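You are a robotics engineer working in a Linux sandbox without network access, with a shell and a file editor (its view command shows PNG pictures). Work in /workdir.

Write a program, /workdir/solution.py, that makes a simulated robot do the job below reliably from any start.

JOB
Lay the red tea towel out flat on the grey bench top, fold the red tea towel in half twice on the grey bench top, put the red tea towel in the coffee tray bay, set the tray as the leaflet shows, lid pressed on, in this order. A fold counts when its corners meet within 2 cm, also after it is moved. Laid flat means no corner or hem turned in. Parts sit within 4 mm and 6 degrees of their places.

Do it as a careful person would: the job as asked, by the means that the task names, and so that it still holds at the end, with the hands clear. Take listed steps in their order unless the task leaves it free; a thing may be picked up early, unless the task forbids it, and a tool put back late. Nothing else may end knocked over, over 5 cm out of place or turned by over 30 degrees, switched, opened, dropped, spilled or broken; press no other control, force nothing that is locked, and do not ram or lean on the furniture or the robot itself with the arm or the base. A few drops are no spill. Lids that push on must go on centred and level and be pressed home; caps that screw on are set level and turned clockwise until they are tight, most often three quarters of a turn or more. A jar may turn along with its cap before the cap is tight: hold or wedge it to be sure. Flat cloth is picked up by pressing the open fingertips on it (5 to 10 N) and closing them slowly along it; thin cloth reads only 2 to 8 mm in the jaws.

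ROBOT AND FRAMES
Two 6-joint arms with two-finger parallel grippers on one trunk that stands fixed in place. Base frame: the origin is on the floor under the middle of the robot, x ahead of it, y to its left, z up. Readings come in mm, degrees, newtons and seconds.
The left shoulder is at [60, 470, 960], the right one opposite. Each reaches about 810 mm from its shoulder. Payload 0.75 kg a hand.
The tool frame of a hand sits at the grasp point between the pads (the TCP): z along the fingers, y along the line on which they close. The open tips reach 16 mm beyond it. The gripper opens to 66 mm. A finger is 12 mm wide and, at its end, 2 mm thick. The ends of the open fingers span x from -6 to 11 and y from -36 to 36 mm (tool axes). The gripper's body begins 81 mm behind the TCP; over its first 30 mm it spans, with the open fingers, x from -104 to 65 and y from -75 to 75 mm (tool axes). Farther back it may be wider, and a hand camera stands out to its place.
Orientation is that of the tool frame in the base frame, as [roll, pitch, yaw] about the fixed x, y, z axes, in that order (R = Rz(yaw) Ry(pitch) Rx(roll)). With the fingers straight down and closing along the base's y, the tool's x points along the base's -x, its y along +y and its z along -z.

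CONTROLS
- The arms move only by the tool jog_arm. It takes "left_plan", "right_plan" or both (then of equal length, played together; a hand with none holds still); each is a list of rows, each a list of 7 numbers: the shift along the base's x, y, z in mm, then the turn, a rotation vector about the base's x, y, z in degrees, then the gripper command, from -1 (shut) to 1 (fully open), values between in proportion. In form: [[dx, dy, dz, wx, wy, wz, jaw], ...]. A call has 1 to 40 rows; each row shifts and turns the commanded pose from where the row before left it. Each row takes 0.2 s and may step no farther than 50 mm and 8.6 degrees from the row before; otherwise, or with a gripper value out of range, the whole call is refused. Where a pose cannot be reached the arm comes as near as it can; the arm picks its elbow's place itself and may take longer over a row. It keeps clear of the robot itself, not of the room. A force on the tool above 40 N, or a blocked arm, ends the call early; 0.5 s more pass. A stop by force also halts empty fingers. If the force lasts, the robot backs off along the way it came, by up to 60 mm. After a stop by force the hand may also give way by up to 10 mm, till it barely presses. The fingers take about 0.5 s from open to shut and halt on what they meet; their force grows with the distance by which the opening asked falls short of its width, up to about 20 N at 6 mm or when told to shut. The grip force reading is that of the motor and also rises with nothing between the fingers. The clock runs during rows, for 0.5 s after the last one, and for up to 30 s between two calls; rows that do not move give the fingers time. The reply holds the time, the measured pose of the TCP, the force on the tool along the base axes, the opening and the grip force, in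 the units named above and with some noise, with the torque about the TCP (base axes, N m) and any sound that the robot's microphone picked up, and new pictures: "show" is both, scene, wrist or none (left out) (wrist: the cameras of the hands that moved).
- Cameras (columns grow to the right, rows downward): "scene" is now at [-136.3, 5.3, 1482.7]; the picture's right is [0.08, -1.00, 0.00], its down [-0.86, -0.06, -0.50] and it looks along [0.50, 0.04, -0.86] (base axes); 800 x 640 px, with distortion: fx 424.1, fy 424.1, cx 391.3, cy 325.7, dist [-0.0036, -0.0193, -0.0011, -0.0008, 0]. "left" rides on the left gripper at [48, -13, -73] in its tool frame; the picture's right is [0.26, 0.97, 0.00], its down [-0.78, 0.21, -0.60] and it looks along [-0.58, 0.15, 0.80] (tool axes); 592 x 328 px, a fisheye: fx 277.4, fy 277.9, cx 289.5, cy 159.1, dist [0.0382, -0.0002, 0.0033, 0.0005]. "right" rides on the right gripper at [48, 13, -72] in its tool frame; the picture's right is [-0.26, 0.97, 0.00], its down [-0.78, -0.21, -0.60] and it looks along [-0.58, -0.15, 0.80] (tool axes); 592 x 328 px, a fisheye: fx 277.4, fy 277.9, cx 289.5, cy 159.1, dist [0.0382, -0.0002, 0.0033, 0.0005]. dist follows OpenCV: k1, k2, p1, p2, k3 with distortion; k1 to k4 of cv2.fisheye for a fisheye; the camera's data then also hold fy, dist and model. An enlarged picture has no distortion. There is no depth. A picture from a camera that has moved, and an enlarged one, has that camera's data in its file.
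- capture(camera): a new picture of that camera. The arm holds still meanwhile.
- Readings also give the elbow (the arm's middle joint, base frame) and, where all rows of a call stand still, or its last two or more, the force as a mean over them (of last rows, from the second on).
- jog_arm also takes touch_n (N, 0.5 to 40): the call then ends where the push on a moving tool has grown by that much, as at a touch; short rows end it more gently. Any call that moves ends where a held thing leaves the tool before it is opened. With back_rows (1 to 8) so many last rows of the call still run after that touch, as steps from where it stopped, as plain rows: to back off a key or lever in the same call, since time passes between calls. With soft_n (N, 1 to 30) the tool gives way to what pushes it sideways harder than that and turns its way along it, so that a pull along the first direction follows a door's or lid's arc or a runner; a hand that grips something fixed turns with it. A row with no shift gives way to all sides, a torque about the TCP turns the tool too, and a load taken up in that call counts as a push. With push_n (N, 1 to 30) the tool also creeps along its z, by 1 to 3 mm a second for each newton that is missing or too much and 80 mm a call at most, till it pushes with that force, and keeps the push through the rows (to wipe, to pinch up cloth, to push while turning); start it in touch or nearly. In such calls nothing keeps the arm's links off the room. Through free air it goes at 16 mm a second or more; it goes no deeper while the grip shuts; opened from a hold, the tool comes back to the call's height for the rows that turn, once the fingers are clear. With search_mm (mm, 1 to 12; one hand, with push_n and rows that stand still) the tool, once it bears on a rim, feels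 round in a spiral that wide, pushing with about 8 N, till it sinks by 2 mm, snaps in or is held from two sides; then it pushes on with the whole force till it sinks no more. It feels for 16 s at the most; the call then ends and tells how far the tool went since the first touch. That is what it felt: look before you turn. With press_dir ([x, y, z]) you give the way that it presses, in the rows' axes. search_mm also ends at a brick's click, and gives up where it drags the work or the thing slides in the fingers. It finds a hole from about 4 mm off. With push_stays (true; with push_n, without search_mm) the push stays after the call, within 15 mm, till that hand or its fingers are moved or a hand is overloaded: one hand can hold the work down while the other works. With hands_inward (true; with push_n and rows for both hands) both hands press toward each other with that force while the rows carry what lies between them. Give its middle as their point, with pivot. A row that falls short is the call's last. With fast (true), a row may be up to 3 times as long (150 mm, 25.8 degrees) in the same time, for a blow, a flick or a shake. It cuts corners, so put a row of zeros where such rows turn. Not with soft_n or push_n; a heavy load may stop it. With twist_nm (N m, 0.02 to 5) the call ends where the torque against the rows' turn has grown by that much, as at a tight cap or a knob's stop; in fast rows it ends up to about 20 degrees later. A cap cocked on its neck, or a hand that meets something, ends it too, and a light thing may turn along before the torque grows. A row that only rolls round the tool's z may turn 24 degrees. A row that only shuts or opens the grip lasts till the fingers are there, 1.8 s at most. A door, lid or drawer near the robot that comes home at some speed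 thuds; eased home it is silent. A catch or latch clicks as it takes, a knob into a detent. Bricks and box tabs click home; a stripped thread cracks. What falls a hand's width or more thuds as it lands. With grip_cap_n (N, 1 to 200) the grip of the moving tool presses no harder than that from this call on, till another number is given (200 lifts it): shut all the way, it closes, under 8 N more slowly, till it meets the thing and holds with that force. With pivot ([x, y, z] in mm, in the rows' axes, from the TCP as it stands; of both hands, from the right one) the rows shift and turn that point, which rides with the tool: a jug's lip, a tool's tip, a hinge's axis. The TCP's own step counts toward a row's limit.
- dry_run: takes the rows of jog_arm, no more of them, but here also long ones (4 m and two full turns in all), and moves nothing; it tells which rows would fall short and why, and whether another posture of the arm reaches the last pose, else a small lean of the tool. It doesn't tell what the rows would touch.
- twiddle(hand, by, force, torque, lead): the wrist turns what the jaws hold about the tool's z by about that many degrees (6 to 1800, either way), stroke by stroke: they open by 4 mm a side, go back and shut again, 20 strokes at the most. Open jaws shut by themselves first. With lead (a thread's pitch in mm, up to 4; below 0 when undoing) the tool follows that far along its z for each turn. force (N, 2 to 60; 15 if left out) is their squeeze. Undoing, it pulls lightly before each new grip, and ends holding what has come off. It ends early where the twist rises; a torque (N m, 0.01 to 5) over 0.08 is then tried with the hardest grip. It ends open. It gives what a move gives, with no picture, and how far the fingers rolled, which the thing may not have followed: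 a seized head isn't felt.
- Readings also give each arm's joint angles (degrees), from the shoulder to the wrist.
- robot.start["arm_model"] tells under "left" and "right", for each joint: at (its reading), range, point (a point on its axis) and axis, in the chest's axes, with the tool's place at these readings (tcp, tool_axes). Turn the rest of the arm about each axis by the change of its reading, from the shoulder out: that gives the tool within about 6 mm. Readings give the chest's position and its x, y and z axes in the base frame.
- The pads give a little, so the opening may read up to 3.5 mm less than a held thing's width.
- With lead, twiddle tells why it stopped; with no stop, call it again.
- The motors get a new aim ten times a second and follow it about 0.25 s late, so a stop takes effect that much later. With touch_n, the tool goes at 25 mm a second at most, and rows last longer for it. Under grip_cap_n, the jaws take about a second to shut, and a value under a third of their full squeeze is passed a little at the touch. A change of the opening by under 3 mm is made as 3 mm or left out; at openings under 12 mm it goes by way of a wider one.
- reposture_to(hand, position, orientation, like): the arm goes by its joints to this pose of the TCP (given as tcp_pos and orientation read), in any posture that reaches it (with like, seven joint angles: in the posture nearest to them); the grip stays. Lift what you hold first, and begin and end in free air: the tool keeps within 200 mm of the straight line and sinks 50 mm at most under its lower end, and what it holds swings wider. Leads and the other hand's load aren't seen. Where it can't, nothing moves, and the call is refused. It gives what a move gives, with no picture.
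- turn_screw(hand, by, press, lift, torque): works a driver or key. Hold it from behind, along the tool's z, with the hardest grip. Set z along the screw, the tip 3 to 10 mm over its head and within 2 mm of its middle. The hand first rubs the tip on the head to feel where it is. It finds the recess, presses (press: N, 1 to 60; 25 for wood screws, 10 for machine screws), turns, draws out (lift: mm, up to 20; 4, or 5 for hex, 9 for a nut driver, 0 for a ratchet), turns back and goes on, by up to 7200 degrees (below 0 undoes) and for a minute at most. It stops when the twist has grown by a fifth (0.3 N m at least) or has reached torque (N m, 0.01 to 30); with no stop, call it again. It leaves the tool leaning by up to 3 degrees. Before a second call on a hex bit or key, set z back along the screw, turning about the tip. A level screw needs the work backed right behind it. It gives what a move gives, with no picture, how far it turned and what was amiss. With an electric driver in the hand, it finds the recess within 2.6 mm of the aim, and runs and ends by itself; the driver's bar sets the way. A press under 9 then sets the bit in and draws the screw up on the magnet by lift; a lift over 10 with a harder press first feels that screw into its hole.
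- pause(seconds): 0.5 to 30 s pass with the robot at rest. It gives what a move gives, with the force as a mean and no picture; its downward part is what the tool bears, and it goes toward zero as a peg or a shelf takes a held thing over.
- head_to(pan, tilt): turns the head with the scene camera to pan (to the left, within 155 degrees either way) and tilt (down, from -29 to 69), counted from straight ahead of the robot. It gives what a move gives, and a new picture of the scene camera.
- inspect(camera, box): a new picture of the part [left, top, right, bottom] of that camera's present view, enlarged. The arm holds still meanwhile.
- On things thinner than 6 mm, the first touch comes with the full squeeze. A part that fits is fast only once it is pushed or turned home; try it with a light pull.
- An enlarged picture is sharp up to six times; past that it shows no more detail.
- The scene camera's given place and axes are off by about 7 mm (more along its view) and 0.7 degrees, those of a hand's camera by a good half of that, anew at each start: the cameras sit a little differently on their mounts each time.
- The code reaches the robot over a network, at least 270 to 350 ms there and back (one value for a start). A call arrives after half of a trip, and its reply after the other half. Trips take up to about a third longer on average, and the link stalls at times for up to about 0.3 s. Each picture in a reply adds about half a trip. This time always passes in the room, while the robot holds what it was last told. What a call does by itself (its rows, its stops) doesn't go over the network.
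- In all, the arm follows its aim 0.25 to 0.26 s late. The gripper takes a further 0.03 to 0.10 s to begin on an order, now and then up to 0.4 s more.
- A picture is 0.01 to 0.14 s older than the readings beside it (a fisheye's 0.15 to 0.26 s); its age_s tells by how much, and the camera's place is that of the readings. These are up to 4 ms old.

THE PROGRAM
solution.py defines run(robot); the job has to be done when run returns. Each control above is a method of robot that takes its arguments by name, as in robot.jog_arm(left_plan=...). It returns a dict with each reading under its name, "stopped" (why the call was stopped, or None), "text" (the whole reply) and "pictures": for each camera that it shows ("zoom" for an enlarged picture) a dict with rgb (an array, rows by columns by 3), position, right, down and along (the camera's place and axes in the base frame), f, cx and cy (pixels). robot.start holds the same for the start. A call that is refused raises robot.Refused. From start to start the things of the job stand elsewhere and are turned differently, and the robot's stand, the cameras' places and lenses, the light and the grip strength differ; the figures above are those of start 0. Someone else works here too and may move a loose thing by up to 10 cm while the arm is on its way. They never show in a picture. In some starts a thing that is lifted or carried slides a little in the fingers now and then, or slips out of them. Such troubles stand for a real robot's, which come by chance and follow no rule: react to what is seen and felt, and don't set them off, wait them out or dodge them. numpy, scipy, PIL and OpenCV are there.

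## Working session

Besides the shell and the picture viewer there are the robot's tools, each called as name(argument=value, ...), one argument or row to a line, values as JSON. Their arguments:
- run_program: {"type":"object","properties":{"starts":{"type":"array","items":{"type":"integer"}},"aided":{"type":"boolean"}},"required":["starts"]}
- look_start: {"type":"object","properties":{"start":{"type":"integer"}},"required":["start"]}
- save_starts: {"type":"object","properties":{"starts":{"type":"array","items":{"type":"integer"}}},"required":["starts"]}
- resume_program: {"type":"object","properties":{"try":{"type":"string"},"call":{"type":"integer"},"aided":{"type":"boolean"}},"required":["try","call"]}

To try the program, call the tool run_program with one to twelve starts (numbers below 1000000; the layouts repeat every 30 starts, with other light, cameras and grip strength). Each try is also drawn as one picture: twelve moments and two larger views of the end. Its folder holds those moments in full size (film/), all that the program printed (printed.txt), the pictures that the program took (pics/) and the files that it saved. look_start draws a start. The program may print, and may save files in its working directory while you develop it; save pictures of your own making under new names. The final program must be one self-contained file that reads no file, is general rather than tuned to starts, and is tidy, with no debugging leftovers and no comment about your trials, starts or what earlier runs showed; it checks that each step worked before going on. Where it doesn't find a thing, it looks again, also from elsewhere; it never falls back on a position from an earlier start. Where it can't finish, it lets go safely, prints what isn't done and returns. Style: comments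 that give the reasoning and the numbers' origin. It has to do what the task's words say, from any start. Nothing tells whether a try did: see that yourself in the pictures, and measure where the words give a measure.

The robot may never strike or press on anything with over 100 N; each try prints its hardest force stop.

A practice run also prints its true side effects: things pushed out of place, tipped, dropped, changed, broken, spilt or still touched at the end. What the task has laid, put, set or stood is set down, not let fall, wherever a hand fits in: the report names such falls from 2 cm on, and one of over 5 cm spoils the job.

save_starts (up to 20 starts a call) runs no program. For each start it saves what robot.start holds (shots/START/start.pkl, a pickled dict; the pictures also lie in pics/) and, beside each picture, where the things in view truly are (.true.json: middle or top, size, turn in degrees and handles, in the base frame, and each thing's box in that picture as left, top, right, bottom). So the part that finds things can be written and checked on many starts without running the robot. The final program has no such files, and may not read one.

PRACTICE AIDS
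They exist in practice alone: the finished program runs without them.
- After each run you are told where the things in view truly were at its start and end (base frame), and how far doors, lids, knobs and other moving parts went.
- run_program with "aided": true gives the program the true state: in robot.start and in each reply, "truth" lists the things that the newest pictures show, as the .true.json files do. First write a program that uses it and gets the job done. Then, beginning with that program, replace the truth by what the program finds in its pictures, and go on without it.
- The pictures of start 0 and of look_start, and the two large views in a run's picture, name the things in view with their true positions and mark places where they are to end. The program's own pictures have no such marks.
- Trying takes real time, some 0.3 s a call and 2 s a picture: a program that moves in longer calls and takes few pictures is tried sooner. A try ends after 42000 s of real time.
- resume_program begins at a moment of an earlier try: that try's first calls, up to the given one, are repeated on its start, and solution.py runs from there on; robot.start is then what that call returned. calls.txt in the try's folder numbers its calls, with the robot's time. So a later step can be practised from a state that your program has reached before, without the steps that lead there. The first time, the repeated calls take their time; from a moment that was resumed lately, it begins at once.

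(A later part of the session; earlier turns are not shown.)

```bash
cd /workdir && cat dev/cloth.py dev/spread.py
```

```text
# ---------------------------------------------------------------------------
# Handling cloth
# ---------------------------------------------------------------------------

AHEAD = vec(1, 0, 0)


def pressing(newtons):
    return dict(push_n=newtons, press_dir=[0, 0, -1])


def holding(arm):
    """Empty jaws shut to 0.0 mm, or stop short of that with no force. One layer of cloth reads 1 to 2 mm."""
    return arm.jaw < -0.9 and arm.width > 0.3 and arm.bot.now[arm.name + "_grasp_force"] > 0.8


def keep(*arms):
    if not all(map(holding, arms)):
        L('   widths',[a.width for a in arms])
        raise Undone("the towel left the fingers")


def travel(arm, p, R, height=880):
    """A way to a pose: straight up to a height that clears everything on the bench, across, and down."""
    start = at_height(arm.p, max(arm.p[2], height)), arm.R
    return [start, *arm.arc(at_height(p, max(p[2], height)), R, start=start), (p, R)]


def reaching(arm, tips, R):
    """The pose with the fingertips at a point, swung outward from R only as far as the reach demands."""
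    for lean in range(0, 60, 3):
        Q = leaning(R, toward(arm.bearing(tips)), lean)
        roll = arm.joints(tips - Q @ TIPS, Q)[5]
        Q = Q @ about_z(np.clip(roll, -165, 165) - roll)
        if arm.reaches(tips - Q @ TIPS, Q):
            break
    return tips - Q @ TIPS, Q


def upright(arm, spot, closing, tilts=(-9, 6), side=None):
    """Fingers closing along a level direction, leaning about it only as far as the reach demands."""
    if side is None:
        side = max(heading(closing) + vec(90, -90), key=lambda side: abs(wrap(side - arm.bearing(spot))))
    outward = toward(side) * np.sign(toward(side) @ (spot - arm.shoulder))
    for lean in range(0, 46, 3):
        R = leaning(down(side), outward, lean)
        if all(arm.reaches(at_height(spot, BENCH - 4) - TIP * R[:, 2], leaning(R, closing, tilt)) for tilt in tilts):
            return R
    raise Undone("it lies out of reach")


def park(bot, *arms):
    """Take hands to the sides, out of the head's view."""
    ways = {}
    for arm in arms:
        p = vec(300, 680 * arm.side, 1040)
        ways[arm] = travel(arm, p, arm.radial(p, 90, np.clip(arm.joints(arm.p, arm.R)[5], -90, 90)), 900)
    bot.move(ways, step=48, twist=8.4)


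def try_pinch(bot, hems, Rs, thick, bias):
    Rs, skid, touch, plans = dict(Rs), {}, {}, {}

    def over(arm, height, tilt=0):
        R = leaning(Rs[arm], hems[arm].inward, tilt)
        return at_height(hems[arm].spot - skid.get(arm, 0), height) - R @ TIPS, R

    def aim(arm, reach):
        slope = Rs[arm][2, 1] * flat(Rs[arm][:, 1])
        return hems[arm].align(arm.look(), reach, lambda p: touch[arm] + (p - arm.tips) @ slope)
    bot.move({arm: travel(arm, *over(arm, BENCH + max(45, hem.eye), -9), 880 if dist(arm.tips, hem.spot) > 50 else 0)
              for arm, hem in hems.items()}, width=FULL_WIDTH, step=45)
    for arm, hem in hems.items():
        arm.calibrate()
        was = heading(hem.leg)
        hem.f=hem.align(arm.look(), 32)
        Rs[arm] = about_z(heading(hem.leg) - was) @ Rs[arm]
    for arm, hem in hems.items():
        # The hand's true lean is off by some degrees, and a finger that hovers catches nothing. So it lands
        # on its inner finger and rolls over until the torque tells that the outer one bears too.
        arm.move(over(arm, BENCH + 25, -9), over(arm, BENCH + 13, -9), step=12, width=hem.width + 6)
        arm.rows(still(arm, 6), **pressing(6))
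        arm.rows([[0, 0, 0, *(0.8 * np.cross(hem.inward, UP)), arm.jaw]] * 23, twist_nm=0.15, **pressing(6))
        hem.lv=rotation_vector(arm.R@Rs[arm].T)@np.cross(hem.inward,UP)
        Rs[arm], touch[arm] = arm.R, arm.tips[2]
        arm.move((arm.p + 20 * UP, None), over(arm, touch[arm] + hem.eye), step=12, width=hem.width)
    for arm, hem in hems.items():
        f=aim(arm, 25); o=[]
        if hem.eye > 14:
            arm.go(*over(arm, touch[arm] + 14), step=15)
            aim(arm, 12)
            skid[arm] = 3.5 * toward(arm.bearing(arm.tips))   # the soft arm slides outward as it presses
        for last in (False, False, True):
            arm.settle(*over(arm, touch[arm] + 6), step=8)
            if not hem.leeway:
                break
            arm.rows(still(arm, 8), **pressing(hem.push))
            aim(arm, 8)
            miss = flat(arm.tips) - hem.spot; o+=['%.1f/%.1f'%(miss@hem.leg,miss@hem.inward)]
            if last or abs(miss @ hem.leg) < hem.leeway and abs(miss @ hem.inward) < 4:
                break
            skid[arm] += miss
            arm.go(arm.p + 14 * UP, step=8)
        L('    ',arm.name[0],'shift',hem.f[:2],f[:2],'level %.1f z %.0f'%(hem.lv,touch[arm]),*o)
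        # Closing, the hand follows so that the inner finger keeps its place, and rolls to keep the outer one down.
        widths = np.append(np.linspace(arm.width, 12, 7), [0, 0, 0])
        rolls = np.diff(np.degrees(thick / np.maximum(widths, 14))) + bias * (np.arange(9) == 0)
        plans[arm] = still(arm, 8) + [[*(hem.sweep * less / 2 * hem.inward), *(roll * np.cross(hem.inward, UP)), jaw_for(width)]
                                      for less, roll, width in zip(-np.diff(widths), rolls, widths[1:])]
    L(_n[0],'CLOSE')
    bot.rows(plans, **pressing(max(hem.push for hem in hems.values())))
    bot.move({arm: [(arm.p + hem.rise * UP, None)] for arm, hem in hems.items()}, step=8); [held(a,hems[a]) for a in hems]


def pinch(bot, hems, Rs=None, thick=0.2, bias=0.0, tries=3):
    """Pinch the cloth, {arm: Hem}, and raise it a little. A hand that comes up empty tries again further in."""
    Rs = Rs or {arm: upright(arm, hem.spot, hem.inward) for arm, hem in hems.items()}
    for _ in range(tries):
        try_pinch(bot, hems, Rs, thick, bias)
        hems = {arm: hem for arm, hem in hems.items() if not holding(arm)}
        if not hems:
            return
        for hem in hems.values():
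            hem.depth += 4
    raise Undone("the cloth could not be pinched")


class Pair:
    """Both hands on one edge of the towel, moved as one."""

    def __init__(self, bot, span, Rs):
        """`Rs` are the hands' orientations for when the edge runs from right to left."""
        self.bot, self.span, self.Rs, self.arms = bot, span, Rs, (bot.left, bot.right)

    def pose(self, arm, tips, ahead, lean):
        return reaching(arm, tips, leaning(about_z(ahead) @ self.Rs[arm], toward(ahead), lean))

    def go(self, *way, **how):
        """Waypoints are (the middle between the fingertips, the heading square to the edge, the lean along it)."""
        self.bot.move({arm: [self.pose(arm, middle + arm.side * self.span / 2 * toward(ahead + 90), ahead, lean)
                             for middle, ahead, lean in way] for arm in self.arms}, **how)
        keep(*self.arms)


def drag(bot, paths):
    """Slide the towel under the shut fingertips, {arm: ten points}. Its layers cling to each other more than to the bench."""
    def pose(arm, p, z):
        return reaching(arm, at_height(p, z), leaning(down(arm.bearing(p) + 180), toward(arm.bearing(p)), 12))
    bot.move({arm: travel(arm, *pose(arm, path[0], BENCH + 40)) for arm, path in paths.items()}, width=0, step=45)
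    bot.move({arm: [pose(arm, path[0], BENCH + 12)] for arm, path in paths.items()}, step=10)
    bot.rows({arm: still(arm, 8) for arm in paths}, **pressing(3))
    for k in (1, 4, 7):
        bot.move({arm: [pose(arm, p, arm.tips[2]) for p in path[k:k + 3]] for arm, path in paths.items()}, step=4, **pressing(3))
    bot.move({arm: [(arm.p + 45 * UP, None)] for arm in paths}, step=12)
    park(bot, *paths)


def comb_out(bot, arms, way, length):
    """Open just enough to let the cloth run, and stroke its edge flat in leaving."""
    bot.move({arm: [(arm.p, None)] for arm in arms}, width=16)
    bot.call("pause", seconds=0.5)
    bot.move({arm: [reaching(arm, arm.tips + step, arm.R) for step in
                    (0.45 * length * way - 6 * UP, length * way - 8 * UP, length * way + 30 * UP)] for arm in arms}, step=8)


def hang(bot, holder, twist):
    """Hold the towel up so that its lowest corner is at a handy height, and return about where that is."""
    def hold(z):
        p = vec(350, 30 * holder.side, z)
        holder.swing(p, about_z(twist * holder.side) @ holder.radial(p, (1400 - z) * 0.18), step=25)
        bot.call("pause", seconds=1)
        keep(holder)
    hold(1400)
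    below = holder.p[2] - neck(bot.zoom(at_height(holder.p, 1120), 440), holder.p)[2]
    hold(np.clip(1150 + below, 1340, 1480))
    return at_height(holder.p, max(holder.p[2] - below, 1020))


def catch_pose(arm, p):
    return about_z(-20 * arm.side) @ arm.radial(p, -25, 180)


def wait_pose(arm):
    p = at_height(arm.shoulder + 420 * toward(-38 * arm.side), 1150)
    return p, catch_pose(arm, p)


def neck(view, near):
    """The middle of the hanging towel 20 mm above its lowest point, on the upright plane through `near`."""
    points = hanging_outline(view, near)
    low, across = lowest(points), np.cross(UP, unit(flat(near - view.position)))
    band = (points[(np.abs(points[:, 2] - low[2] - 20) < 3) & (np.hypot(*(points - low)[:, :2].T) < 60)] - low) @ across
    return low + 20 * UP + across * (band.min(initial=20) + band.max(initial=-20)) / 2


def catch(bot, arm, holder, twist, deeper):
    """Take the lowest corner of the hanging towel. Returns how far below the holder it hung, or 0."""
    spot = hang(bot, holder, twist)
    plumb = holder.p; z0=spot[2]
    R = catch_pose(arm, spot)
    ahead = unit(flat(R[:, 2]))
    across = np.cross(UP, ahead)
    # The hand's true place is centimetres off up here, so it goes by its own camera: four looks from
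    # side to side, of which only those count that show the corner between the fingers.
    origins, rays = [], []; miss=0
    for k in range(9):
        arm.go(spot - 110 * ahead + (0, 25, -42, 42)[len(rays)] * across - 30 * UP, R, width=FULL_WIDTH)
        view = arm.look()
        seen = neck(view, spot)
        if abs((view.position + 95 * unit(seen - view.position) - arm.p) @ R[:, 1]) < 27 and abs(seen[2] - spot[2]) < 45:
            origins.append(view.position)
            rays.append(unit(seen - view.position))
            seen, miss = meet(origins, rays) if len(rays) > 1 else (seen, 0)
        spot = np.clip(seen, at_height(plumb - 130, 990), plumb + (130, 130, -90))
        if len(rays) == 4:
            break
    arm.go(spot - 50 * ahead - 42 * UP, R)
    grasp = neck(arm.look(), spot) + deeper * ahead
    arm.move((grasp - 45 * UP - 30 * ahead, R), (grasp - 45 * UP, R), (grasp - 15 * UP, R), step=20)
    arm.go(grasp, R, step=8)
    arm.grip(0); arm.look(); C=corners(bot); L(_n[0],'  catch',arm.name[0],'z0 %.0f'%z0,spot,'k %d miss %.1f len %.0f w %.1f'%(k,miss,plumb[2]-spot[2],arm.width),'true d',np.sort(np.linalg.norm(C-holder.p,axis=1)).round(),np.linalg.norm(C-arm.p,axis=1).min().round())
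    if holding(arm):
        return plumb[2] - spot[2]
    arm.grip(FULL_WIDTH)
    arm.go(spot - 110 * ahead - 50 * UP, R)
    return 0


def hand_over(bot, holder, taker):
    """The holder lets go, beside the other hand so that the towel falls clear of it."""
    high, low = vec(360, 110 * holder.side, 1300), vec(360, 110 * taker.side, 1200)
    bot.move({holder: holder.arc(high, holder.radial(high, 30)), taker: taker.arc(low, taker.radial(low, 35, 60 * taker.side))})
    holder.grip(FULL_WIDTH)
    holder.go(holder.p - 90 * toward(holder.bearing(high)))
    p = vec(380, 60 * taker.side, 1320)
    taker.swing(p, taker.radial(p, 20))
# ---------------------------------------------------------------------------
# The work place
# ---------------------------------------------------------------------------

class Site:
    """The tray, the leaflet, and the patch of bench where the towel is worked.

    Both hands reach the bench only where the tray stands, so the tray goes to the left for that time."""

    def __init__(self, bot):
        self.bot = bot
        park(bot, bot.left, bot.right)
        bot.call("head_to", pan=-5, tilt=50)
        edges = Edges(bot.scene)
        tray, merit = search(edges, TRAY_EDGES, lattice(range(330, 560, 8), range(-250, 150, 8), range(-8, 9, 4)), [5, 5, 2])
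        self.home = self.tray = calibrate_scene(bot, tray)
        bot.call("head_to", pan=8, tilt=47)
        self.leaflet, merit = search(Edges(bot.scene), LEAFLET_EDGES, self.home * (1, 1, 0)
                                     + lattice(range(130, 330, 8), range(-220, 60, 8), range(-12, 13, 3)), [5, 5, 2])
        x, y, _ = self.home
        self.edge = x - 150 - self.bench_beyond(vec(x - 150, y + 100, BENCH), -AHEAD)
        self.aside = y + np.clip(self.bench_beyond(vec(x + 170, y + 300, BENCH), toward(90)) + 120, 400, 545)
        # The near hem lies where the hands clear the platform, and the far one keeps off the leaflet's foot.
        self.near = max(self.edge + 25, min(290, self.leaflet[0] - 50 - WIDTH))
        self.middle = float(np.clip(0, y + 35, self.aside - 185 - LENGTH / 2 - 30))
        L('site',self.home,self.leaflet,'%.2f edge %.0f aside %.0f near %.0f middle %.0f'%(merit,self.edge,self.aside-y,self.near,self.middle))

    def bench_beyond(self, start, way):
        """How far the pale bench top shows from a point on it in a direction."""
        view = self.bot.scene
        band = grid(start + 300 * way, way, np.cross(UP, way), 300, 60)
        light = np.percentile(sample(view, view.rgb.min(2).astype(np.float32), band), 80, axis=1)
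        return float(np.count_nonzero(light > 0.62 * np.percentile(light[:200], 90)))

    def towel(self):
        """The towel as the head sees it: first anywhere on the bench, then enlarged."""
        self.bot.call("capture", camera="scene")
        ring = Spread(self.bot.scene).ring
        pixels = self.bot.scene.pixel(ring)
        return Spread(self.bot.zoom((ring.min(0) + ring.max(0)) / 2, (np.ptp(pixels, axis=0) * (1, 1.25)).max() + 60))

    def pull_tray(self, arm, wall, y):
        """Draw the tray along by the left (1) or the right (-1) wall until its middle is at y. Pushed, it would slew."""
        start = at_height(placed(vec(0, 182.5 * wall, 0), self.tray), 757)
        end = vec(self.home[0], y + 182.5 * wall, 759)
        def pose(tips):
            R = upright(arm, tips, toward(90), [0], 180)
            return tips - R @ TIPS, R
        arm.move(*travel(arm, *pose(start + 45 * UP)), width=56, step=45)
        arm.settle(*pose(start + 25 * UP), within=3, tries=2)
        arm.go(*pose(start), step=12)
        arm.grip(0, grip_cap_n=200); w=arm.width
        if arm.width > 3:
            arm.move(*[pose(tips) for tips in np.linspace(start, end, 7)[1:]], step=20)
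            self.tray = vec(self.home[0], arm.tips[1] - 182.5 * wall, 0)
        arm.grip(24)
        arm.go(arm.p + 45 * UP, step=15); L(_n[0],'  tray w',w,self.tray)

    def see_tray(self):
        self.bot.call("head_to", pan=8 + 25 * (self.tray[1] > 200), tilt=47)
        self.tray, m = find_tray(self.bot, self.tray); L('   tray seen',self.tray,'%.2f'%m)

    is_clear = property(lambda self: self.tray[1] > self.aside - 35)

    def clear(self):
        """Take the tray aside."""
        for _ in range(4):
            if self.is_clear:
                return
            self.pull_tray(self.bot.left, 1, self.aside)
            park(self.bot, self.bot.left)
            self.see_tray()
            self.bot.call("head_to", pan=8, tilt=47)
        raise Undone("the tray would not slide aside")


# ---------------------------------------------------------------------------
# Laying the towel out
# ---------------------------------------------------------------------------

def pick_up(bot, site):
    """Pinch the towel wherever it lies. Returns the hand that holds it."""
    for attempt in range(6):
        heap = site.towel()
        spots = heap.ring.mean(0) + RANDOM.normal(0, 25 + 10 * attempt, (30, 3)) * (1, 1, 0)
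        spot = max(spots, key=lambda p: min(heap.depth(p), 45) - 0.2 * dist(p, (400, p[1])))
        arm = bot.left if spot[1] > -40 else bot.right
        try:
            pinch(bot, {arm: Patch(spot, toward(arm.bearing(spot) + 90 + (0, 35, -35)[attempt % 3]))}, thick=2, tries=1)
            return arm
        except Undone:
            arm.grip(FULL_WIDTH)
            park(bot, arm)
    raise Undone("the towel could not be picked up")


def take_diagonal(bot, site, holder):
    """Get two opposite corners into the hands. What hangs lowest is a corner, and from there the opposite one."""
    holder.go(*reaching(holder, at_height(holder.tips, max(holder.tips[2], 1020)), holder.R), step=25)
    p = vec(380, np.clip(holder.p[1], -60, 280), 1350)
    holder.swing(p, holder.radial(p, 10), step=30)
    keep(holder)
    for _ in range(6):
        taker = bot.right if holder is bot.left else bot.left
        if holder is bot.right:
            site.clear()
        taker.swing(*wait_pose(taker), step=45, width=FULL_WIDTH)
        for twist, deeper in ((0, -4), (22, 6), (-20, -14), (10, 0)):
            length = catch(bot, taker, holder, twist, deeper)
            if length:
                break
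        else:
            break
        if length > LENGTH - 5 and site.is_clear:
            return
        hand_over(bot, holder, taker)
        holder = taker
    raise Undone("two opposite corners could not be caught")


def lay_triangle(bot, site):
    """Stretch the diagonal and lay it down, both halves trailing."""
    arms = bot.left, bot.right
    x, y = max(site.near, 290), max(site.middle, site.home[1] + 75)
    ways = {arm: vec(350, y + 130 * arm.side, 1200) for arm in arms}
    bot.move({arm: arm.arc(p, arm.radial(p, 25, -125 * arm.side)) for arm, p in ways.items()}, step=25)
    pair = Pair(bot, 455, {arm: down(-90 * arm.side) for arm in arms})
    bot.move({arm: arm.arc(*pair.pose(arm, vec(x + 30, y + 160 * arm.side, 1085), 0, 25)) for arm in arms}, step=25)
    pair.go((vec(x + 30, y, 1085), 0, 25), step=12); bot.zoom(vec(x+30,y,980),400)
    pair.go(*[(vec(x + dx, y, BENCH + z), 0, 25) for dx, z in ((-20, 250), (20, 200), (115, 115), (235, 35))], step=20)
    pair.span = 425     # let go under tension, the cloth would spring back in a heap
    pair.go((vec(x + 255, y, BENCH + 28), 0, 25), step=10)


def let_go(bot, arm):
    arm.grip(40)
    arm.move((arm.p + vec(0, 30 * arm.side, 10), None), (arm.p + vec(0, 30 * arm.side, 80), None))
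    park(bot, arm)


def take_long_hem(bot, site):
    """Each tip of the triangle shares a long hem with the farther hand. The other hand takes the uppermost tip."""
    triangle, choices = site.towel(), []; pt(bot,'triangle')
    for tip in triangle.corners:
        keeper, arm = sorted((bot.left, bot.right), key=lambda arm: -dist(arm.tips, tip.point))
        legs = sorted(tip.legs, key=lambda leg: -leg @ (keeper.tips - tip.point))
        if 60 < tip.angle < 120 and tip.point[0] < keeper.tips[0] - 110 and 0.72 < dist(keeper.tips, tip.point) / LENGTH < 1.05:
            choices.append((hem_shows(triangle.view, tip.point, legs[0], 230), keeper, arm, Hem(tip.point, *legs, depth=26))); L('   tip',tip.point[:2],'ang %.0f blunt %.0f d %.0f shows %.2f'%(tip.angle,tip.blunt,dist(keeper.tips,tip.point),choices[-1][0]))
    shows, keeper, arm, hem = max(choices, key=lambda choice: choice[0], default=(0, None, None, None))
    if shows < 0.7:
        raise Undone("no tip of the triangle lies free")
    let_go(bot, arm)
    pinch(bot, {arm: hem})
    return Pair(bot, LENGTH - hem.along - 10, {either: down(90 * arm.side) for either in (arm, keeper)})


def lay_sheet(bot, site, pair):
    """Hang the towel from its long hem and draw it down onto the bench, away from the robot.

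    The way starts shallow, which bends the bottom hem back before it bears weight and could tuck under."""
    hang, span = WIDTH - 24, pair.span
    def at(x, z, lean=15):
        return vec(site.near + x, site.middle, BENCH + z), 0, lean
    pair.span = span - 25
    pair.go(at(60, hang + 70), step=25)
    pair.span = span
    pair.go(at(-20, hang + 50), step=15); bot.zoom(vec(site.near-20,site.middle,920),400)
    pair.go(at(-63, hang + 30), at(-63, hang + 14), step=12)
    bot.call("pause", seconds=1)
    pair.go(at(40, hang - 32), at(hang - 22, 30, 10), at(hang - 4, 20, 10), step=15); bot.zoom(vec(430,site.middle,740),300)
    comb_out(bot, pair.arms, AHEAD, 36)
    park(bot, *pair.arms)


def flaws(sheet):
    """By how many mm the outline falls short of a flat towel's, at its worst corner or side."""
    a, b, c, d = corners = sheet.quad()
    sides = [LENGTH - dist(a.point, b.point), LENGTH - dist(c.point, d.point), WIDTH - dist(a.point, c.point), WIDTH - dist(b.point, d.point)]
    L('   sides short',np.array(sides),'blunt',np.array([k.blunt for k in corners]),'ang',np.array([k.angle for k in corners]).round(),'area %.3f'%(sheet.area/LENGTH/WIDTH),len(sheet.corners))
    return max(*sides, *[1.25 * k.blunt for k in corners], 350 * (1 - sheet.area / LENGTH / WIDTH))


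def take_near_hem(bot, sheet):
    """Pinch the near long hem at both of its corners."""
    a, b, _, _ = sheet.quad()
    if dist(a.point, b.point) < LENGTH - 60 or abs(heading(a.point - b.point) - 90) > 25:
        raise Undone("the near hem does not lie free")
    hems = {arm: Hem(c.point, *sorted(c.legs, key=lambda leg: leg[0]), along=22 + max(0, c.blunt - 5))
            for arm, c in ((bot.left, a), (bot.right, b))}
    pinch(bot, hems)
    return Pair(bot, LENGTH - 2 - sum(hem.along for hem in hems.values()), {arm: down(90 * arm.side) for arm in hems}), hems


def one_hand(bot):
    """After a mishap: free all hands but one that still holds the towel, and return that one."""
    holder = max((arm for arm in (bot.left, bot.right) if holding(arm)), key=lambda arm: RANDOM.random(), default=None)
    for arm in (bot.left, bot.right):
        if arm is not holder:
            let_go(bot, arm)
    return holder


def lay_flat(bot, site, holder=None):
    """Laying by the near hem turns the towel over, so what was creased in the fingers then hangs free."""
    take_diagonal(bot, site, holder or pick_up(bot, site)); L(_n[0],'DIAGONAL',bot.now['clock'])
    lay_triangle(bot, site); L(_n[0],'TRIANGLE')
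    pair = take_long_hem(bot, site); L(_n[0],'LONG HEM')
    for _ in range(4):
        lay_sheet(bot, site, pair)
        sheet = site.towel(); pt(bot,'SHEET')
        if flaws(sheet) < 15:
            return sheet
        pair, _ = take_near_hem(bot, sheet); L(_n[0],'NEAR HEM')
    raise Undone("the towel does not lie flat")
```

```bash
cd /workdir && cat dev/core.py dev/dbg.py dev/wrap.py dev/e2.py dev/m1.py bp.sh tl.sh
```

```text
import copy

import cv2
import numpy as np
from scipy import ndimage
from scipy.optimize import least_squares, linear_sum_assignment
from scipy.spatial import cKDTree
from scipy.spatial.transform import Rotation

# ---------------------------------------------------------------------------
# Geometry (mm, degrees, base frame)
# ---------------------------------------------------------------------------

UP = np.array([0.0, 0.0, 1.0])


def vec(*a):
    return np.array(a, float)


def unit(v):
    v = np.asarray(v, float)
    return v / (np.linalg.norm(v) + 1e-12)


def flat(v):
    return vec(v[0], v[1], 0)


def at_height(p, z):
    return vec(p[0], p[1], z)


def dist(a, b):
    """Distance as seen from above."""
    return float(np.hypot(a[0] - b[0], a[1] - b[1]))


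def heading(v):
    return float(np.degrees(np.arctan2(v[1], v[0])))


def toward(deg):
    return vec(np.cos(np.radians(deg)), np.sin(np.radians(deg)), 0)


def wrap(deg):
    return (deg + 180) % 360 - 180


def turn(axis, deg):
    return Rotation.from_rotvec(unit(axis) * deg, degrees=True).as_matrix()


def about_y(deg):
    return turn([0, 1, 0], deg)


def about_z(deg):
    return turn(UP, deg)


def rotation_vector(R):
    return Rotation.from_matrix(R).as_rotvec(degrees=True)


def between(R0, R1, t):
    return Rotation.from_rotvec(rotation_vector(R1 @ R0.T) * t, degrees=True).as_matrix() @ R0


def down(camera_side):
    """Fingers straight down, the hand camera (tool x) toward the given heading."""
    return about_z(camera_side + 180) @ about_y(180)


def leaning(R, way, deg):
    """R with the fingertips swung toward the horizontal direction `way`."""
    return turn(np.cross(flat(way), UP), deg) @ R


# ---------------------------------------------------------------------------
# Cameras
# ---------------------------------------------------------------------------

class View:
    """One picture with the geometry of the camera that took it."""

    def __init__(self, pic):
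        self.rgb = np.ascontiguousarray(pic["rgb"])
        self.position = np.array(pic["position"], float)
        self.axes = np.column_stack([pic["right"], pic["down"], pic["along"]]).astype(float)
        self.f = vec(pic["f"], pic.get("fy", pic["f"]))
        self.centre = vec(pic["cx"], pic["cy"])
        self.k = np.array(pic.get("dist", np.zeros(5)), float)
        self.fisheye = pic.get("model") == "fisheye"

    def corrected(self, error):
        """The same picture from a camera shifted (mm) and turned (degrees) about its own axes."""
        view = copy.copy(self)
        view.position = self.position + self.axes @ error[:3]
        view.axes = self.axes @ Rotation.from_rotvec(error[3:], degrees=True).as_matrix()
        return view

    def _bend(self, xy):
        x, y = xy[..., 0], xy[..., 1]
        k1, k2, p1, p2, k3 = self.k
        r2 = x * x + y * y
        s = 1 + r2 * (k1 + r2 * (k2 + r2 * k3))
        return np.stack([x * s + 2 * p1 * x * y + p2 * (r2 + 2 * x * x),
                         y * s + p1 * (r2 + 2 * y * y) + 2 * p2 * x * y], -1)

    def _spread(self, t):
        return 1 + sum(k * t ** (2 * i + 2) for i, k in enumerate(self.k))

    def pixel(self, points):
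        d = (np.asarray(points, float) - self.position) @ self.axes
        if self.fisheye:
            r = np.hypot(d[..., 0], d[..., 1]) + 1e-9
            t = np.arctan2(r, d[..., 2])
            xy = d[..., :2] * (t * self._spread(t) / r)[..., None]
        else:
            xy = self._bend(d[..., :2] / np.maximum(d[..., 2:], 1e-3))
        return self.centre + self.f * xy

    def ray(self, uv):
        seen = (np.asarray(uv, float) - self.centre) / self.f
        if self.fisheye:
            r = np.linalg.norm(seen, axis=-1, keepdims=True) + 1e-9
            t = r
            for _ in range(6):
                t = r / self._spread(t)
            d = np.concatenate([seen / r * np.sin(t), np.cos(t)], -1)
        else:
            xy = seen
            for _ in range(6):
                xy = xy + seen - self._bend(xy)
            d = np.concatenate([xy, np.ones_like(xy[..., :1])], -1)
            d /= np.linalg.norm(d, axis=-1, keepdims=True)
        return d @ self.axes.T

    def on_level(self, uv, z):
        d = self.ray(uv)
        return self.position + d * ((z - self.position[2]) / np.minimum(d[..., 2], -1e-3))[..., None]


# ---------------------------------------------------------------------------
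# Arms
# ---------------------------------------------------------------------------

# Link lengths and the upper arm's crank, as robot.start["arm_model"] gives them.
UPPER_ARM, FOREARM, HAND, CRANK = 305.9, 300.0, 200.0, 11.31
TIP = 16.0          # the fingertips reach this far beyond the TCP
TIPS = vec(4, 0, TIP)
# Outline of a finger's end as its camera sees it (tool axes, y from the jaw's face), measured in a hand picture.
FINGER = np.array([[13.2, 8.5, -4], [9, 1, TIP], [9, 0.3, TIP], [-1, 0.3, TIP], [-5.4, 0.3, -9]])
FULL_WIDTH = 66.0
# Half the play that friction leaves between aim and reading in waist, shoulder and elbow.
PLAY = vec(0.25, 0.58, 0.48)
# The joints' stiffness in N mm per degree, which matches how the force grows when the hand presses.
STIFFNESS = vec(750, 4600, 4000, 175, 650, 175)


class Arm:
    """One arm. Every move is planned from the measured pose, with the joints' play taken up."""

    def __init__(self, bot, name):
        self.bot, self.name = bot, name
        self.side = 1 if name == "left" else -1
        self.shoulder = vec(60, 470 * self.side, 960)
        self.slack = np.zeros(3)    # the side of its play on which each joint rests, -1 to 1
        self.strain = np.zeros(6)   # how far each joint's command lies beyond it while the hand bears on something
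        self.jaw = 1.0 if self.width > 30 else -1.0
        self.camera_error = np.zeros(6)

    p = property(lambda self: np.array(self.bot.now[self.name + "_tcp_pos"], float))
    R = property(lambda self: Rotation.from_euler("xyz", self.bot.now[self.name + "_orientation"], degrees=True).as_matrix())
    tips = property(lambda self: self.p + self.R @ TIPS)
    width = property(lambda self: self.bot.now[self.name + "_gripper_width"])
    force = property(lambda self: np.array(self.bot.now[self.name + "_ft_force"], float))

    def bearing(self, p):
        return heading(flat(p) - self.shoulder)

    def radial(self, p, pitch, roll=0):
        """The tool in the arm's own plane: pitch 0 is level, 90 down; roll 0 has the camera below."""
        return about_z(self.bearing(p)) @ about_y(90 + pitch) @ about_z(roll)

    def joints(self, p, R):
        """Waist, shoulder, elbow, forearm roll, wrist pitch and wrist roll for a pose."""
        w = p - HAND * R[:, 2] - self.shoulder
        d = min(np.linalg.norm(w), UPPER_ARM + FOREARM - 0.01)
        lift = np.degrees(np.arccos((UPPER_ARM ** 2 + d * d - FOREARM ** 2) / (2 * UPPER_ARM * d)))
        bend = np.degrees(np.arccos((d * d - UPPER_ARM ** 2 - FOREARM ** 2) / (2 * UPPER_ARM * FOREARM)))
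        waist = heading(w)
        shoulder = np.degrees(np.arctan2(np.hypot(w[0], w[1]), w[2])) - lift - CRANK
        M = (about_z(waist) @ about_y(shoulder + bend + CRANK)).T @ R
        pitch, roll = np.degrees(np.arccos(np.clip(M[2, 2], -1, 1))), heading(M[:, 2])
        N = (about_z(roll) @ about_y(pitch)).T @ M
        return vec(waist, shoulder, bend + CRANK, roll, pitch, heading(N[:, 0]))

    def pose(self, q):
        waist = about_z(q[0])
        fore = waist @ about_y(q[1] + q[2])
        R = fore @ about_z(q[3]) @ about_y(q[4]) @ about_z(q[5])
        upper = waist @ about_y(q[1] + CRANK)
        return self.shoulder + UPPER_ARM * upper[:, 2] + FOREARM * fore[:, 2] + HAND * R[:, 2], R

    def reaches(self, p, R):
        """True with a few degrees in hand at the shoulder (70), elbow and wrist (126, 175) limits."""
        q = self.joints(p, R)
        return q[1] < 66 and q[2] > 28 and abs(q[3]) < 168 and 8 < q[4] < 121 and abs(q[5]) < 168

    def _aim(self, p, R):
        """The command that brings the arm to rest at a pose, given its sag and its play."""
        q = self.joints(p, R) + self.strain
        q[:3] += vec(0, -0.0022 * dist(p, self.shoulder), -0.5) + PLAY * self.slack
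        return self.pose(q)

    def aims(self, way):
        """Commands for the present pose and for each (p, R) of a way."""
        p0, R0 = self.p, self.R
        out = [self._aim(p0, R0)]
        self.strain = np.zeros(6)
        for p, R in way:
            p, R = np.asarray(p, float), R0 if R is None else R
            t = 1 - min(1.0, 15 / (np.linalg.norm(p - p0) + 1e-6))
            change = (self.joints(p, R) - self.joints(p0 + (p - p0) * t, between(R0, R, t)))[:3]
            self.slack = np.where(np.abs(change) > 0.09, np.sign(change), self.slack)
            out.append(self._aim(p, R))
            p0, R0 = p, R
        return out

    def arc(self, p, R, n=8, start=None):
        """Waypoints along which all joints turn evenly, so that the wrist never flips."""
        q0, q1 = self.joints(*(start or (self.p, self.R))), self.joints(p, R)
        return [self.pose(q0 + (q1 - q0) * t) for t in np.linspace(0, 1, n + 1)[1:]]

    def move(self, *way, **how):
        return self.bot.move({self: way}, **how)

    def go(self, p, R=None, **how):
        return self.move((p, R), **how)

    def bear(self, p, R, **how):
        """Aim at a pose below a surface: the soft arm then presses with 0.5 to 1.3 N for each mm."""
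        reply = self.go(p, R, **how)
        if not reply["stopped"]:
            self.strain = self.joints(p, R) - self.joints(self.p, self.R)
        return reply

    def load(self, force):
        """Press with the fingertips by so much more. Each joint takes up just its share, so they do not skid."""
        q = self.joints(self.p, self.R)
        levers = np.array([(p + R @ TIPS - self.tips) / np.radians(0.1) for p, R in map(self.pose, q + 0.1 * np.eye(6))])
        p0, R0 = self.pose(q + self.strain)
        self.strain = self.strain + levers @ force / STIFFNESS
        p1, R1 = self.pose(q + self.strain)
        if self.rows([[*(p1 - p0) / 3, *rotation_vector(R1 @ R0.T) / 3, self.jaw]] * 3 + still(self, 3))["stopped"]:
            self.strain = np.zeros(6)
        return self.strain.any()

    def settle(self, p, R, within=1.5, tries=4, **how):
        """Go to a pose and correct until the reading agrees with it."""
        for _ in range(tries):
            self.go(p, R, **how)
            if np.linalg.norm(self.p - p) < within:
                break

    def rows(self, rows, **options):
        return self.bot.rows({self: rows}, **options)

    def grip(self, width, **options):
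        return self.rows([[0, 0, 0, 0, 0, 0, jaw_for(width)]], **options)

    def swing(self, p, R, **how):
        return self.move(*self.arc(p, R), **how)

    def look(self):
        return View(self.bot.call("capture", camera=self.name)["pictures"][self.name]).corrected(self.camera_error)

    def calibrate(self):
        """Find the open fingertips in the hand's picture and put its camera right by them.

        The fingers are dark, so this needs something lighter behind them; it tells whether that was so."""
        view = View(self.bot.call("capture", camera=self.name)["pictures"][self.name])
        light = np.log(cv2.GaussianBlur(view.rgb.max(2).astype(np.float32), (0, 0), 0.7) + 10)
        points, seen, search = [], [], 26
        for side in (-1, 1):
            outline = self.p + ((FINGER + [0, self.width / 2, 0]) * [1, side, 1]) @ self.R.T
            uv = view.pixel(outline)
            left, top = origin = np.floor(uv.min(0)).astype(int) - 5
            columns, rows = np.ceil(uv.max(0)).astype(int) + 6 - origin
            edge = np.zeros((rows, columns), np.float32)
            for a, b in zip(uv[:-1], uv[1:]):
                outward = 1.5 * side * unit([a[1] - b[1], b[0] - a[0]])
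                for point in np.linspace(a, b, 2 * int(np.linalg.norm(b - a)) + 2):
                    for sign in (1, -1):
                        edge[tuple(np.round(point + sign * outward - origin).astype(int)[::-1])] += sign
            window = light[top - search:top + rows + search, left - search:left + columns + search]
            _, contrast, _, at = cv2.minMaxLoc(cv2.matchTemplate(window, edge / edge.clip(0).sum(), cv2.TM_CCORR))
            if contrast < 0.4:
                return False
            points.append(outline[2])
            seen.append(uv[2] + at - search)
        likely = vec(2.5, 2.5, 4, 0.35, 0.35, 0.35)     # the size of the mount's errors, as specified
        self.camera_error = least_squares(
            lambda e: np.concatenate([(view.corrected(e).pixel(points) - seen).ravel(), e / likely]), np.zeros(6)).x
        return True


def still(arm, n):
    return [[0, 0, 0, 0, 0, 0, arm.jaw]] * n


def jaw_for(width):
    return float(np.clip(2 * width / FULL_WIDTH - 1, -1, 1))


class Bot:
    """The robot with its latest readings."""

    def __init__(self, robot):
        self.robot = robot
        self.now = dict(robot.start)
        self.scene = View(robot.start["pictures"]["scene"]) if "scene" in robot.start.get("pictures", {}) else None
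        self.scene_error = np.zeros(6)
        self.left, self.right = Arm(self, "left"), Arm(self, "right")

    def call(self, control, **arguments):
        reply = getattr(self.robot, control)(**arguments)
        self.now.update(reply)
        if "scene" in reply.get("pictures", {}):
            self.scene = View(reply["pictures"]["scene"]).corrected(self.scene_error)
        return reply

    def rows(self, plans, **options):
        for arm, rows in plans.items():
            arm.jaw = rows[-1][6]
        return self.call("jog_arm", **{arm.name + "_plan": np.array(rows, float).tolist() for arm, rows in plans.items()},
                         **options)

    def move(self, ways, step=35, twist=7.5, width=None, **options):
        """Move one arm or both in step through their waypoints; `step` is mm per 0.2 s row."""
        aims = {arm: arm.aims(way) for arm, way in ways.items()}
        plans = {arm: [] for arm in ways}
        for i in range(len(next(iter(ways.values())))):
            legs = {arm: np.concatenate([a[i + 1][0] - a[i][0], rotation_vector(a[i + 1][1] @ a[i][1].T)])
                    for arm, a in aims.items()}
            n = int(np.ceil(max(max(np.linalg.norm(leg[:3]) / step, np.linalg.norm(leg[3:]) / twist, 1)
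                                for leg in legs.values())))
            for arm, leg in legs.items():
                if width is not None:
                    arm.jaw = jaw_for(width)
                plans[arm] += [(leg / n).tolist() + [arm.jaw]] * n
        for first in range(0, len(next(iter(plans.values()))), 40):
            reply = self.rows({arm: rows[first:first + 40] for arm, rows in plans.items()}, **options)
            if reply["stopped"]:
                break
        return reply

    def zoom(self, point, size):
        """An enlarged picture, `size` scene pixels wide, around a point."""
        rows, columns = self.scene.rgb.shape[:2]
        half = np.minimum(vec(size, 0.8 * size), vec(columns, rows)) / 2
        middle = np.clip(self.scene.pixel(point), half, vec(columns, rows) - half)
        box = [int(a) for a in (*(middle - half), *(middle + half))]
        return View(self.call("inspect", camera="scene", box=box)["pictures"]["zoom"]).corrected(self.scene_error)


import pickle
np.set_printoptions(precision=1,suppress=True,linewidth=170)
_f=open('log.txt','w'); _n=[0]
def L(*a): print(*a,file=_f,flush=True)
_call=Bot.call
def _c(self,control,**k):
    r=_call(self,control,**k); _n[0]+=1
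    if r.get('stopped'): L('   STOP',_n[0],r['stopped'][:100])
    for l in r['text'].split('\n'):
        if 'sound' in l or 'short' in l: L('   ',_n[0],l[:140])
    for a in ('left','right'):
        q=self.now[a+'_joint angles']; bad=q[5]<0 or abs(q[4])>170
        if bad!=_flip.get(a,False): L('   FLIP',_n[0],a,q); _flip[a]=bad
    return r
_flip={}; P={}
Bot.call=_c
def st(a,tag=''): L(_n[0],tag,a.bot.now['clock'],a.name[0],'p',a.p,'F',a.force,'w',a.width,a.bot.now[a.name+'_grasp_force'])
def towel(b):
    t=[x for x in b.now.get('truth',[]) if x['name']=='red tea towel']
    return t[0] if t else None
def pt(b,tag=''):
    t=towel(b); L(_n[0],tag,'t=%.0f'%b.now['clock'],t and ' '.join('%d,%d,%d'%(c[0],c[1],c[2]-740) for c in t['own_corners'])+' top %d open %.2f'%(t['top_z']-740,t['lies_open']))
def corners(b): return np.array(towel(b)['own_corners'],float) if towel(b) else np.zeros((4,3))
def near(b,p):
    C=corners(b); return flat(C[np.argmin(np.hypot(*(C-p)[:,:2].T))])
def thing(b,n): return [x for x in b.now['truth'] if x['name']==n][0]
def look(b,tag,yc=-30):
    v=b.zoom(vec(430,yc,740),400); s=Spread(v); pt(b,tag)
    L('  area %.0f'%(s.area/1000),[(c.point[:2].astype(int).tolist(),int(c.angle),int(c.blunt)) for c in s.corners]); return s
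_k=[0]
def dbg(im): _k[0]+=1; cv2.imwrite('dbg%03d.png'%_k[0],im)
def show(v,item,curves=None):
    im=v.rgb[...,::-1].copy()
    for c,col in ((curves,(255,0,255)),(item.shape.outline(item.pose[None],v.position),(0,255,0))):
        if c is not None:
            for p in v.pixel(c).reshape(-1,2):
                if abs(p).max()<2000: cv2.circle(im,tuple(int(x) for x in p*16),12,col,-1,cv2.LINE_AA,4)
    _k[0]+=1; cv2.imwrite('dbg%03d_%03d.jpg'%(_k[0],_n[0]),im)
def tr(b,item,goal):
    if 'truth' not in b.now: return
    T=[x for x in b.now['truth'] if x['name'] in('espresso cup','sugar pot','milk flask','sugar pot lid') and (x['name']=='sugar pot lid')==(item.kind=='lid')]; t=[x for x in b.now['truth'] if x['name']=='coffee tray']
    if not T or not t: return
    c=(item.top+item.foot)/2; x=min(T,key=lambda x:dist(x['centre'],c)); rings=placed(RINGS,[*t[0]['centre'][:2],t[0]['yaw']+90]); ring=min(rings,key=lambda r:dist(r,goal.top))
    tt=vec(*x['centre'])-at_height(ring,(goal.top+goal.foot)[2]/2); L('      true',tt,x['foot_top_z'] if item.kind=='lid' and 'foot_top_z' in x else '','tilt',x['tilt'],'%.0f'%item.tilt,'ERR',c-(goal.top+goal.foot)/2-tt)
def drawn(v,curves):
    im=v.rgb[...,::-1].copy()
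    for p in np.nan_to_num(v.pixel(curves).reshape(-1,2)):
        if abs(p).max()<2000: cv2.circle(im,tuple(int(x) for x in p*16),12,(255,0,255),-1,cv2.LINE_AA,4)
    return im
def pf(b,tag='',*_):
    if 'truth' not in b.now: return
    if not towel(b) or tag in('held','down'): b.call('capture',camera='scene')
    t=towel(b)
    if not t: return
    C=corners(b); D=np.linalg.norm(C[:,None]-C,axis=2); o=np.sort(D[np.triu_indices(4,1)])
    y=[x for x in b.now['truth'] if x['name']=='coffee tray bay']; K=np.array(t['corners'])[:,:2]
    L(_n[0],tag,'t=%.0f'%b.now['clock'],' '.join('%d,%d,%d'%(c[0],c[1],c[2]-740) for c in C),'top %d open %.2f'%(t['top_z']-740,t['lies_open']),'GAP',*(o[[0,1,5]].round() if o[5]<100 else o[:2].round()),*(['bay',K.min(0)-y[0]['top'][:2],K.max(0)-y[0]['top'][:2]] if y and tag[:3]=='BAY' else []))
SITES={265.4:([440.4,52.2,.4],[659.6,-27.5,-.1],218,290,87,[422.7,589.3,-6.4],-4),361.8:([489.2,-104.4,-.5],[711,-187.1,-1.7],268,293,0,[482.7,426,-2.9],-4.7),
882.6:([413.8,-43.5,-.6],[632.9,-121.3,-2],236,290,0,[412.9,515,-.3],11.6),408.8:([460,7.6,.7],[699.3,-87.2,-.3],237,290,43,[451.4,569.9,-1.8],4.7),
247.8:([397.1,-154.1,.3],[623.6,-242.8,-1.2],222,284,-21,[425.7,380.8,5.8],2.2),266.9:([447.5,-96.9,-.2],[675.8,-194.1,-2.1],225,290,0,[448.7,450.3,-1.2],10)}
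def resumed(b):
    b.call('head_to',pan=8,tilt=47); t=np.array(thing(b,'coffee tray')['centre'][:2])
    home,leaflet,edge,near,middle,tray,e=min(SITES.values(),key=lambda s:dist(s[5],t))
    s=Site.__new__(Site); s.bot=b; s.home,s.leaflet,s.tray=vec(*home),vec(*leaflet),vec(*tray); s.edge,s.near,s.middle,s.aside=edge,near,middle,home[1]+545
    b.scene_error[2]=e; return s
def crease(view,end,h,width,half):
    u=toward(h); M=sample(view,votes(view),grid(at_height(end-half*u,BENCH+2),u,toward(h+90),60,int(width/2))); n=M.shape[1]
    return np.array([half+60-int(np.argmin(M[:,k].sum(1).cumsum())) for k in (slice(n-45,n-15),slice(15,45))])
def held(a,hem):
    a.look()
    if not towel(a.bot): return
    C=corners(a.bot); C=C[np.linalg.norm(C-a.tips,axis=1)<70]; s=np.sign(a.R[:,1]@hem.inward)
    L('     HOLD',a.name[0],'d%d'%hem.depth,'w %.1f f %.0f'%(a.width,a.bot.now[a.name+'_grasp_force']),*['(%.0f %.0f %.0f)'%tuple((c-a.tips)@a.R*(1,s,-1)) for c in C])
def uv(b,h,tag=''):
    if not towel(b): return
    C=corners(b); z=C[:,2]-740; C=(C-C[np.argmin(z+1e-3*np.arange(4))])@about_z(h); D=np.linalg.norm(C[:,None]-C,axis=2)
    L(_n[0],tag,'UV',*['(%.0f %.0f %.0f)'%(c[0],c[1],k) for c,k in zip(C,z)],'top %d MAX %.0f'%(towel(b)['top_z']-740,D.max()))
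_run=run
def run(robot):
    try: _run(robot)
    except Exception:
        import traceback; L(traceback.format_exc()[-900:])
def run(robot):
    P.update(PARAMS)
    bot=Bot(robot); site=resumed(bot); sheet=site.towel()
    if sheet.area>80000:
        strip=first_fold(bot,site,sheet); pf(bot,'FOLD1')
    else: strip=Piece(sheet,60)
    if strip.ahead>60: strip=slew(bot,site,strip); pf(bot,'SLEWED')
    packet=second_fold(bot,site,strip); uv(bot,packet.ahead,'FOLD2')
def run(robot):
    P.update(PARAMS)
    bot=Bot(robot); site=Site(bot); holder=None
    for k in range(4):
        if bot.now['clock']>800: break
        try:
            sheet=lay_flat(bot,site,holder); L('FLAT',_n[0],bot.now['clock'])
            strip=first_fold(bot,site,sheet); pf(bot,'FOLD1')
            if strip.length>410 or strip.width>165: raise Undone('strip')
            packet=second_fold(bot,site,strip); uv(bot,packet.ahead,'FOLD2')
            if packet.length>225 or packet.width>185: raise Undone('packet')
            put_in_bay(bot,site,packet); uv(bot,0,'BAY'); return
        except Undone as e:
            L(_n[0],'UNDONE',e); holder=one_hand(bot)
cd /workdir; echo "PARAMS=dict($2)" > dev/params.py; ./b.sh dev/core.py dev/fit.py dev/things.py dev/see.py dev/cloth.py dev/spread.py dev/fold.py dev/crock.py dev/dbg.py dev/sites.py dev/params.py dev/$1.py dev/wrap.py
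#!/bin/bash
# tl.sh run [grep]: towel logs
for d in /workdir/runs/$1_*; do echo "#### ${d##*/}"; grep -v "torque grew\|^scene\|\^\^\|File \"solution.py\", line [0-9]*, in run\|try: _run" $d/log.txt | grep -E "${2:-.}" | sed -E 's/ +/ /g' | cut -c1-${W:-170}; done
```

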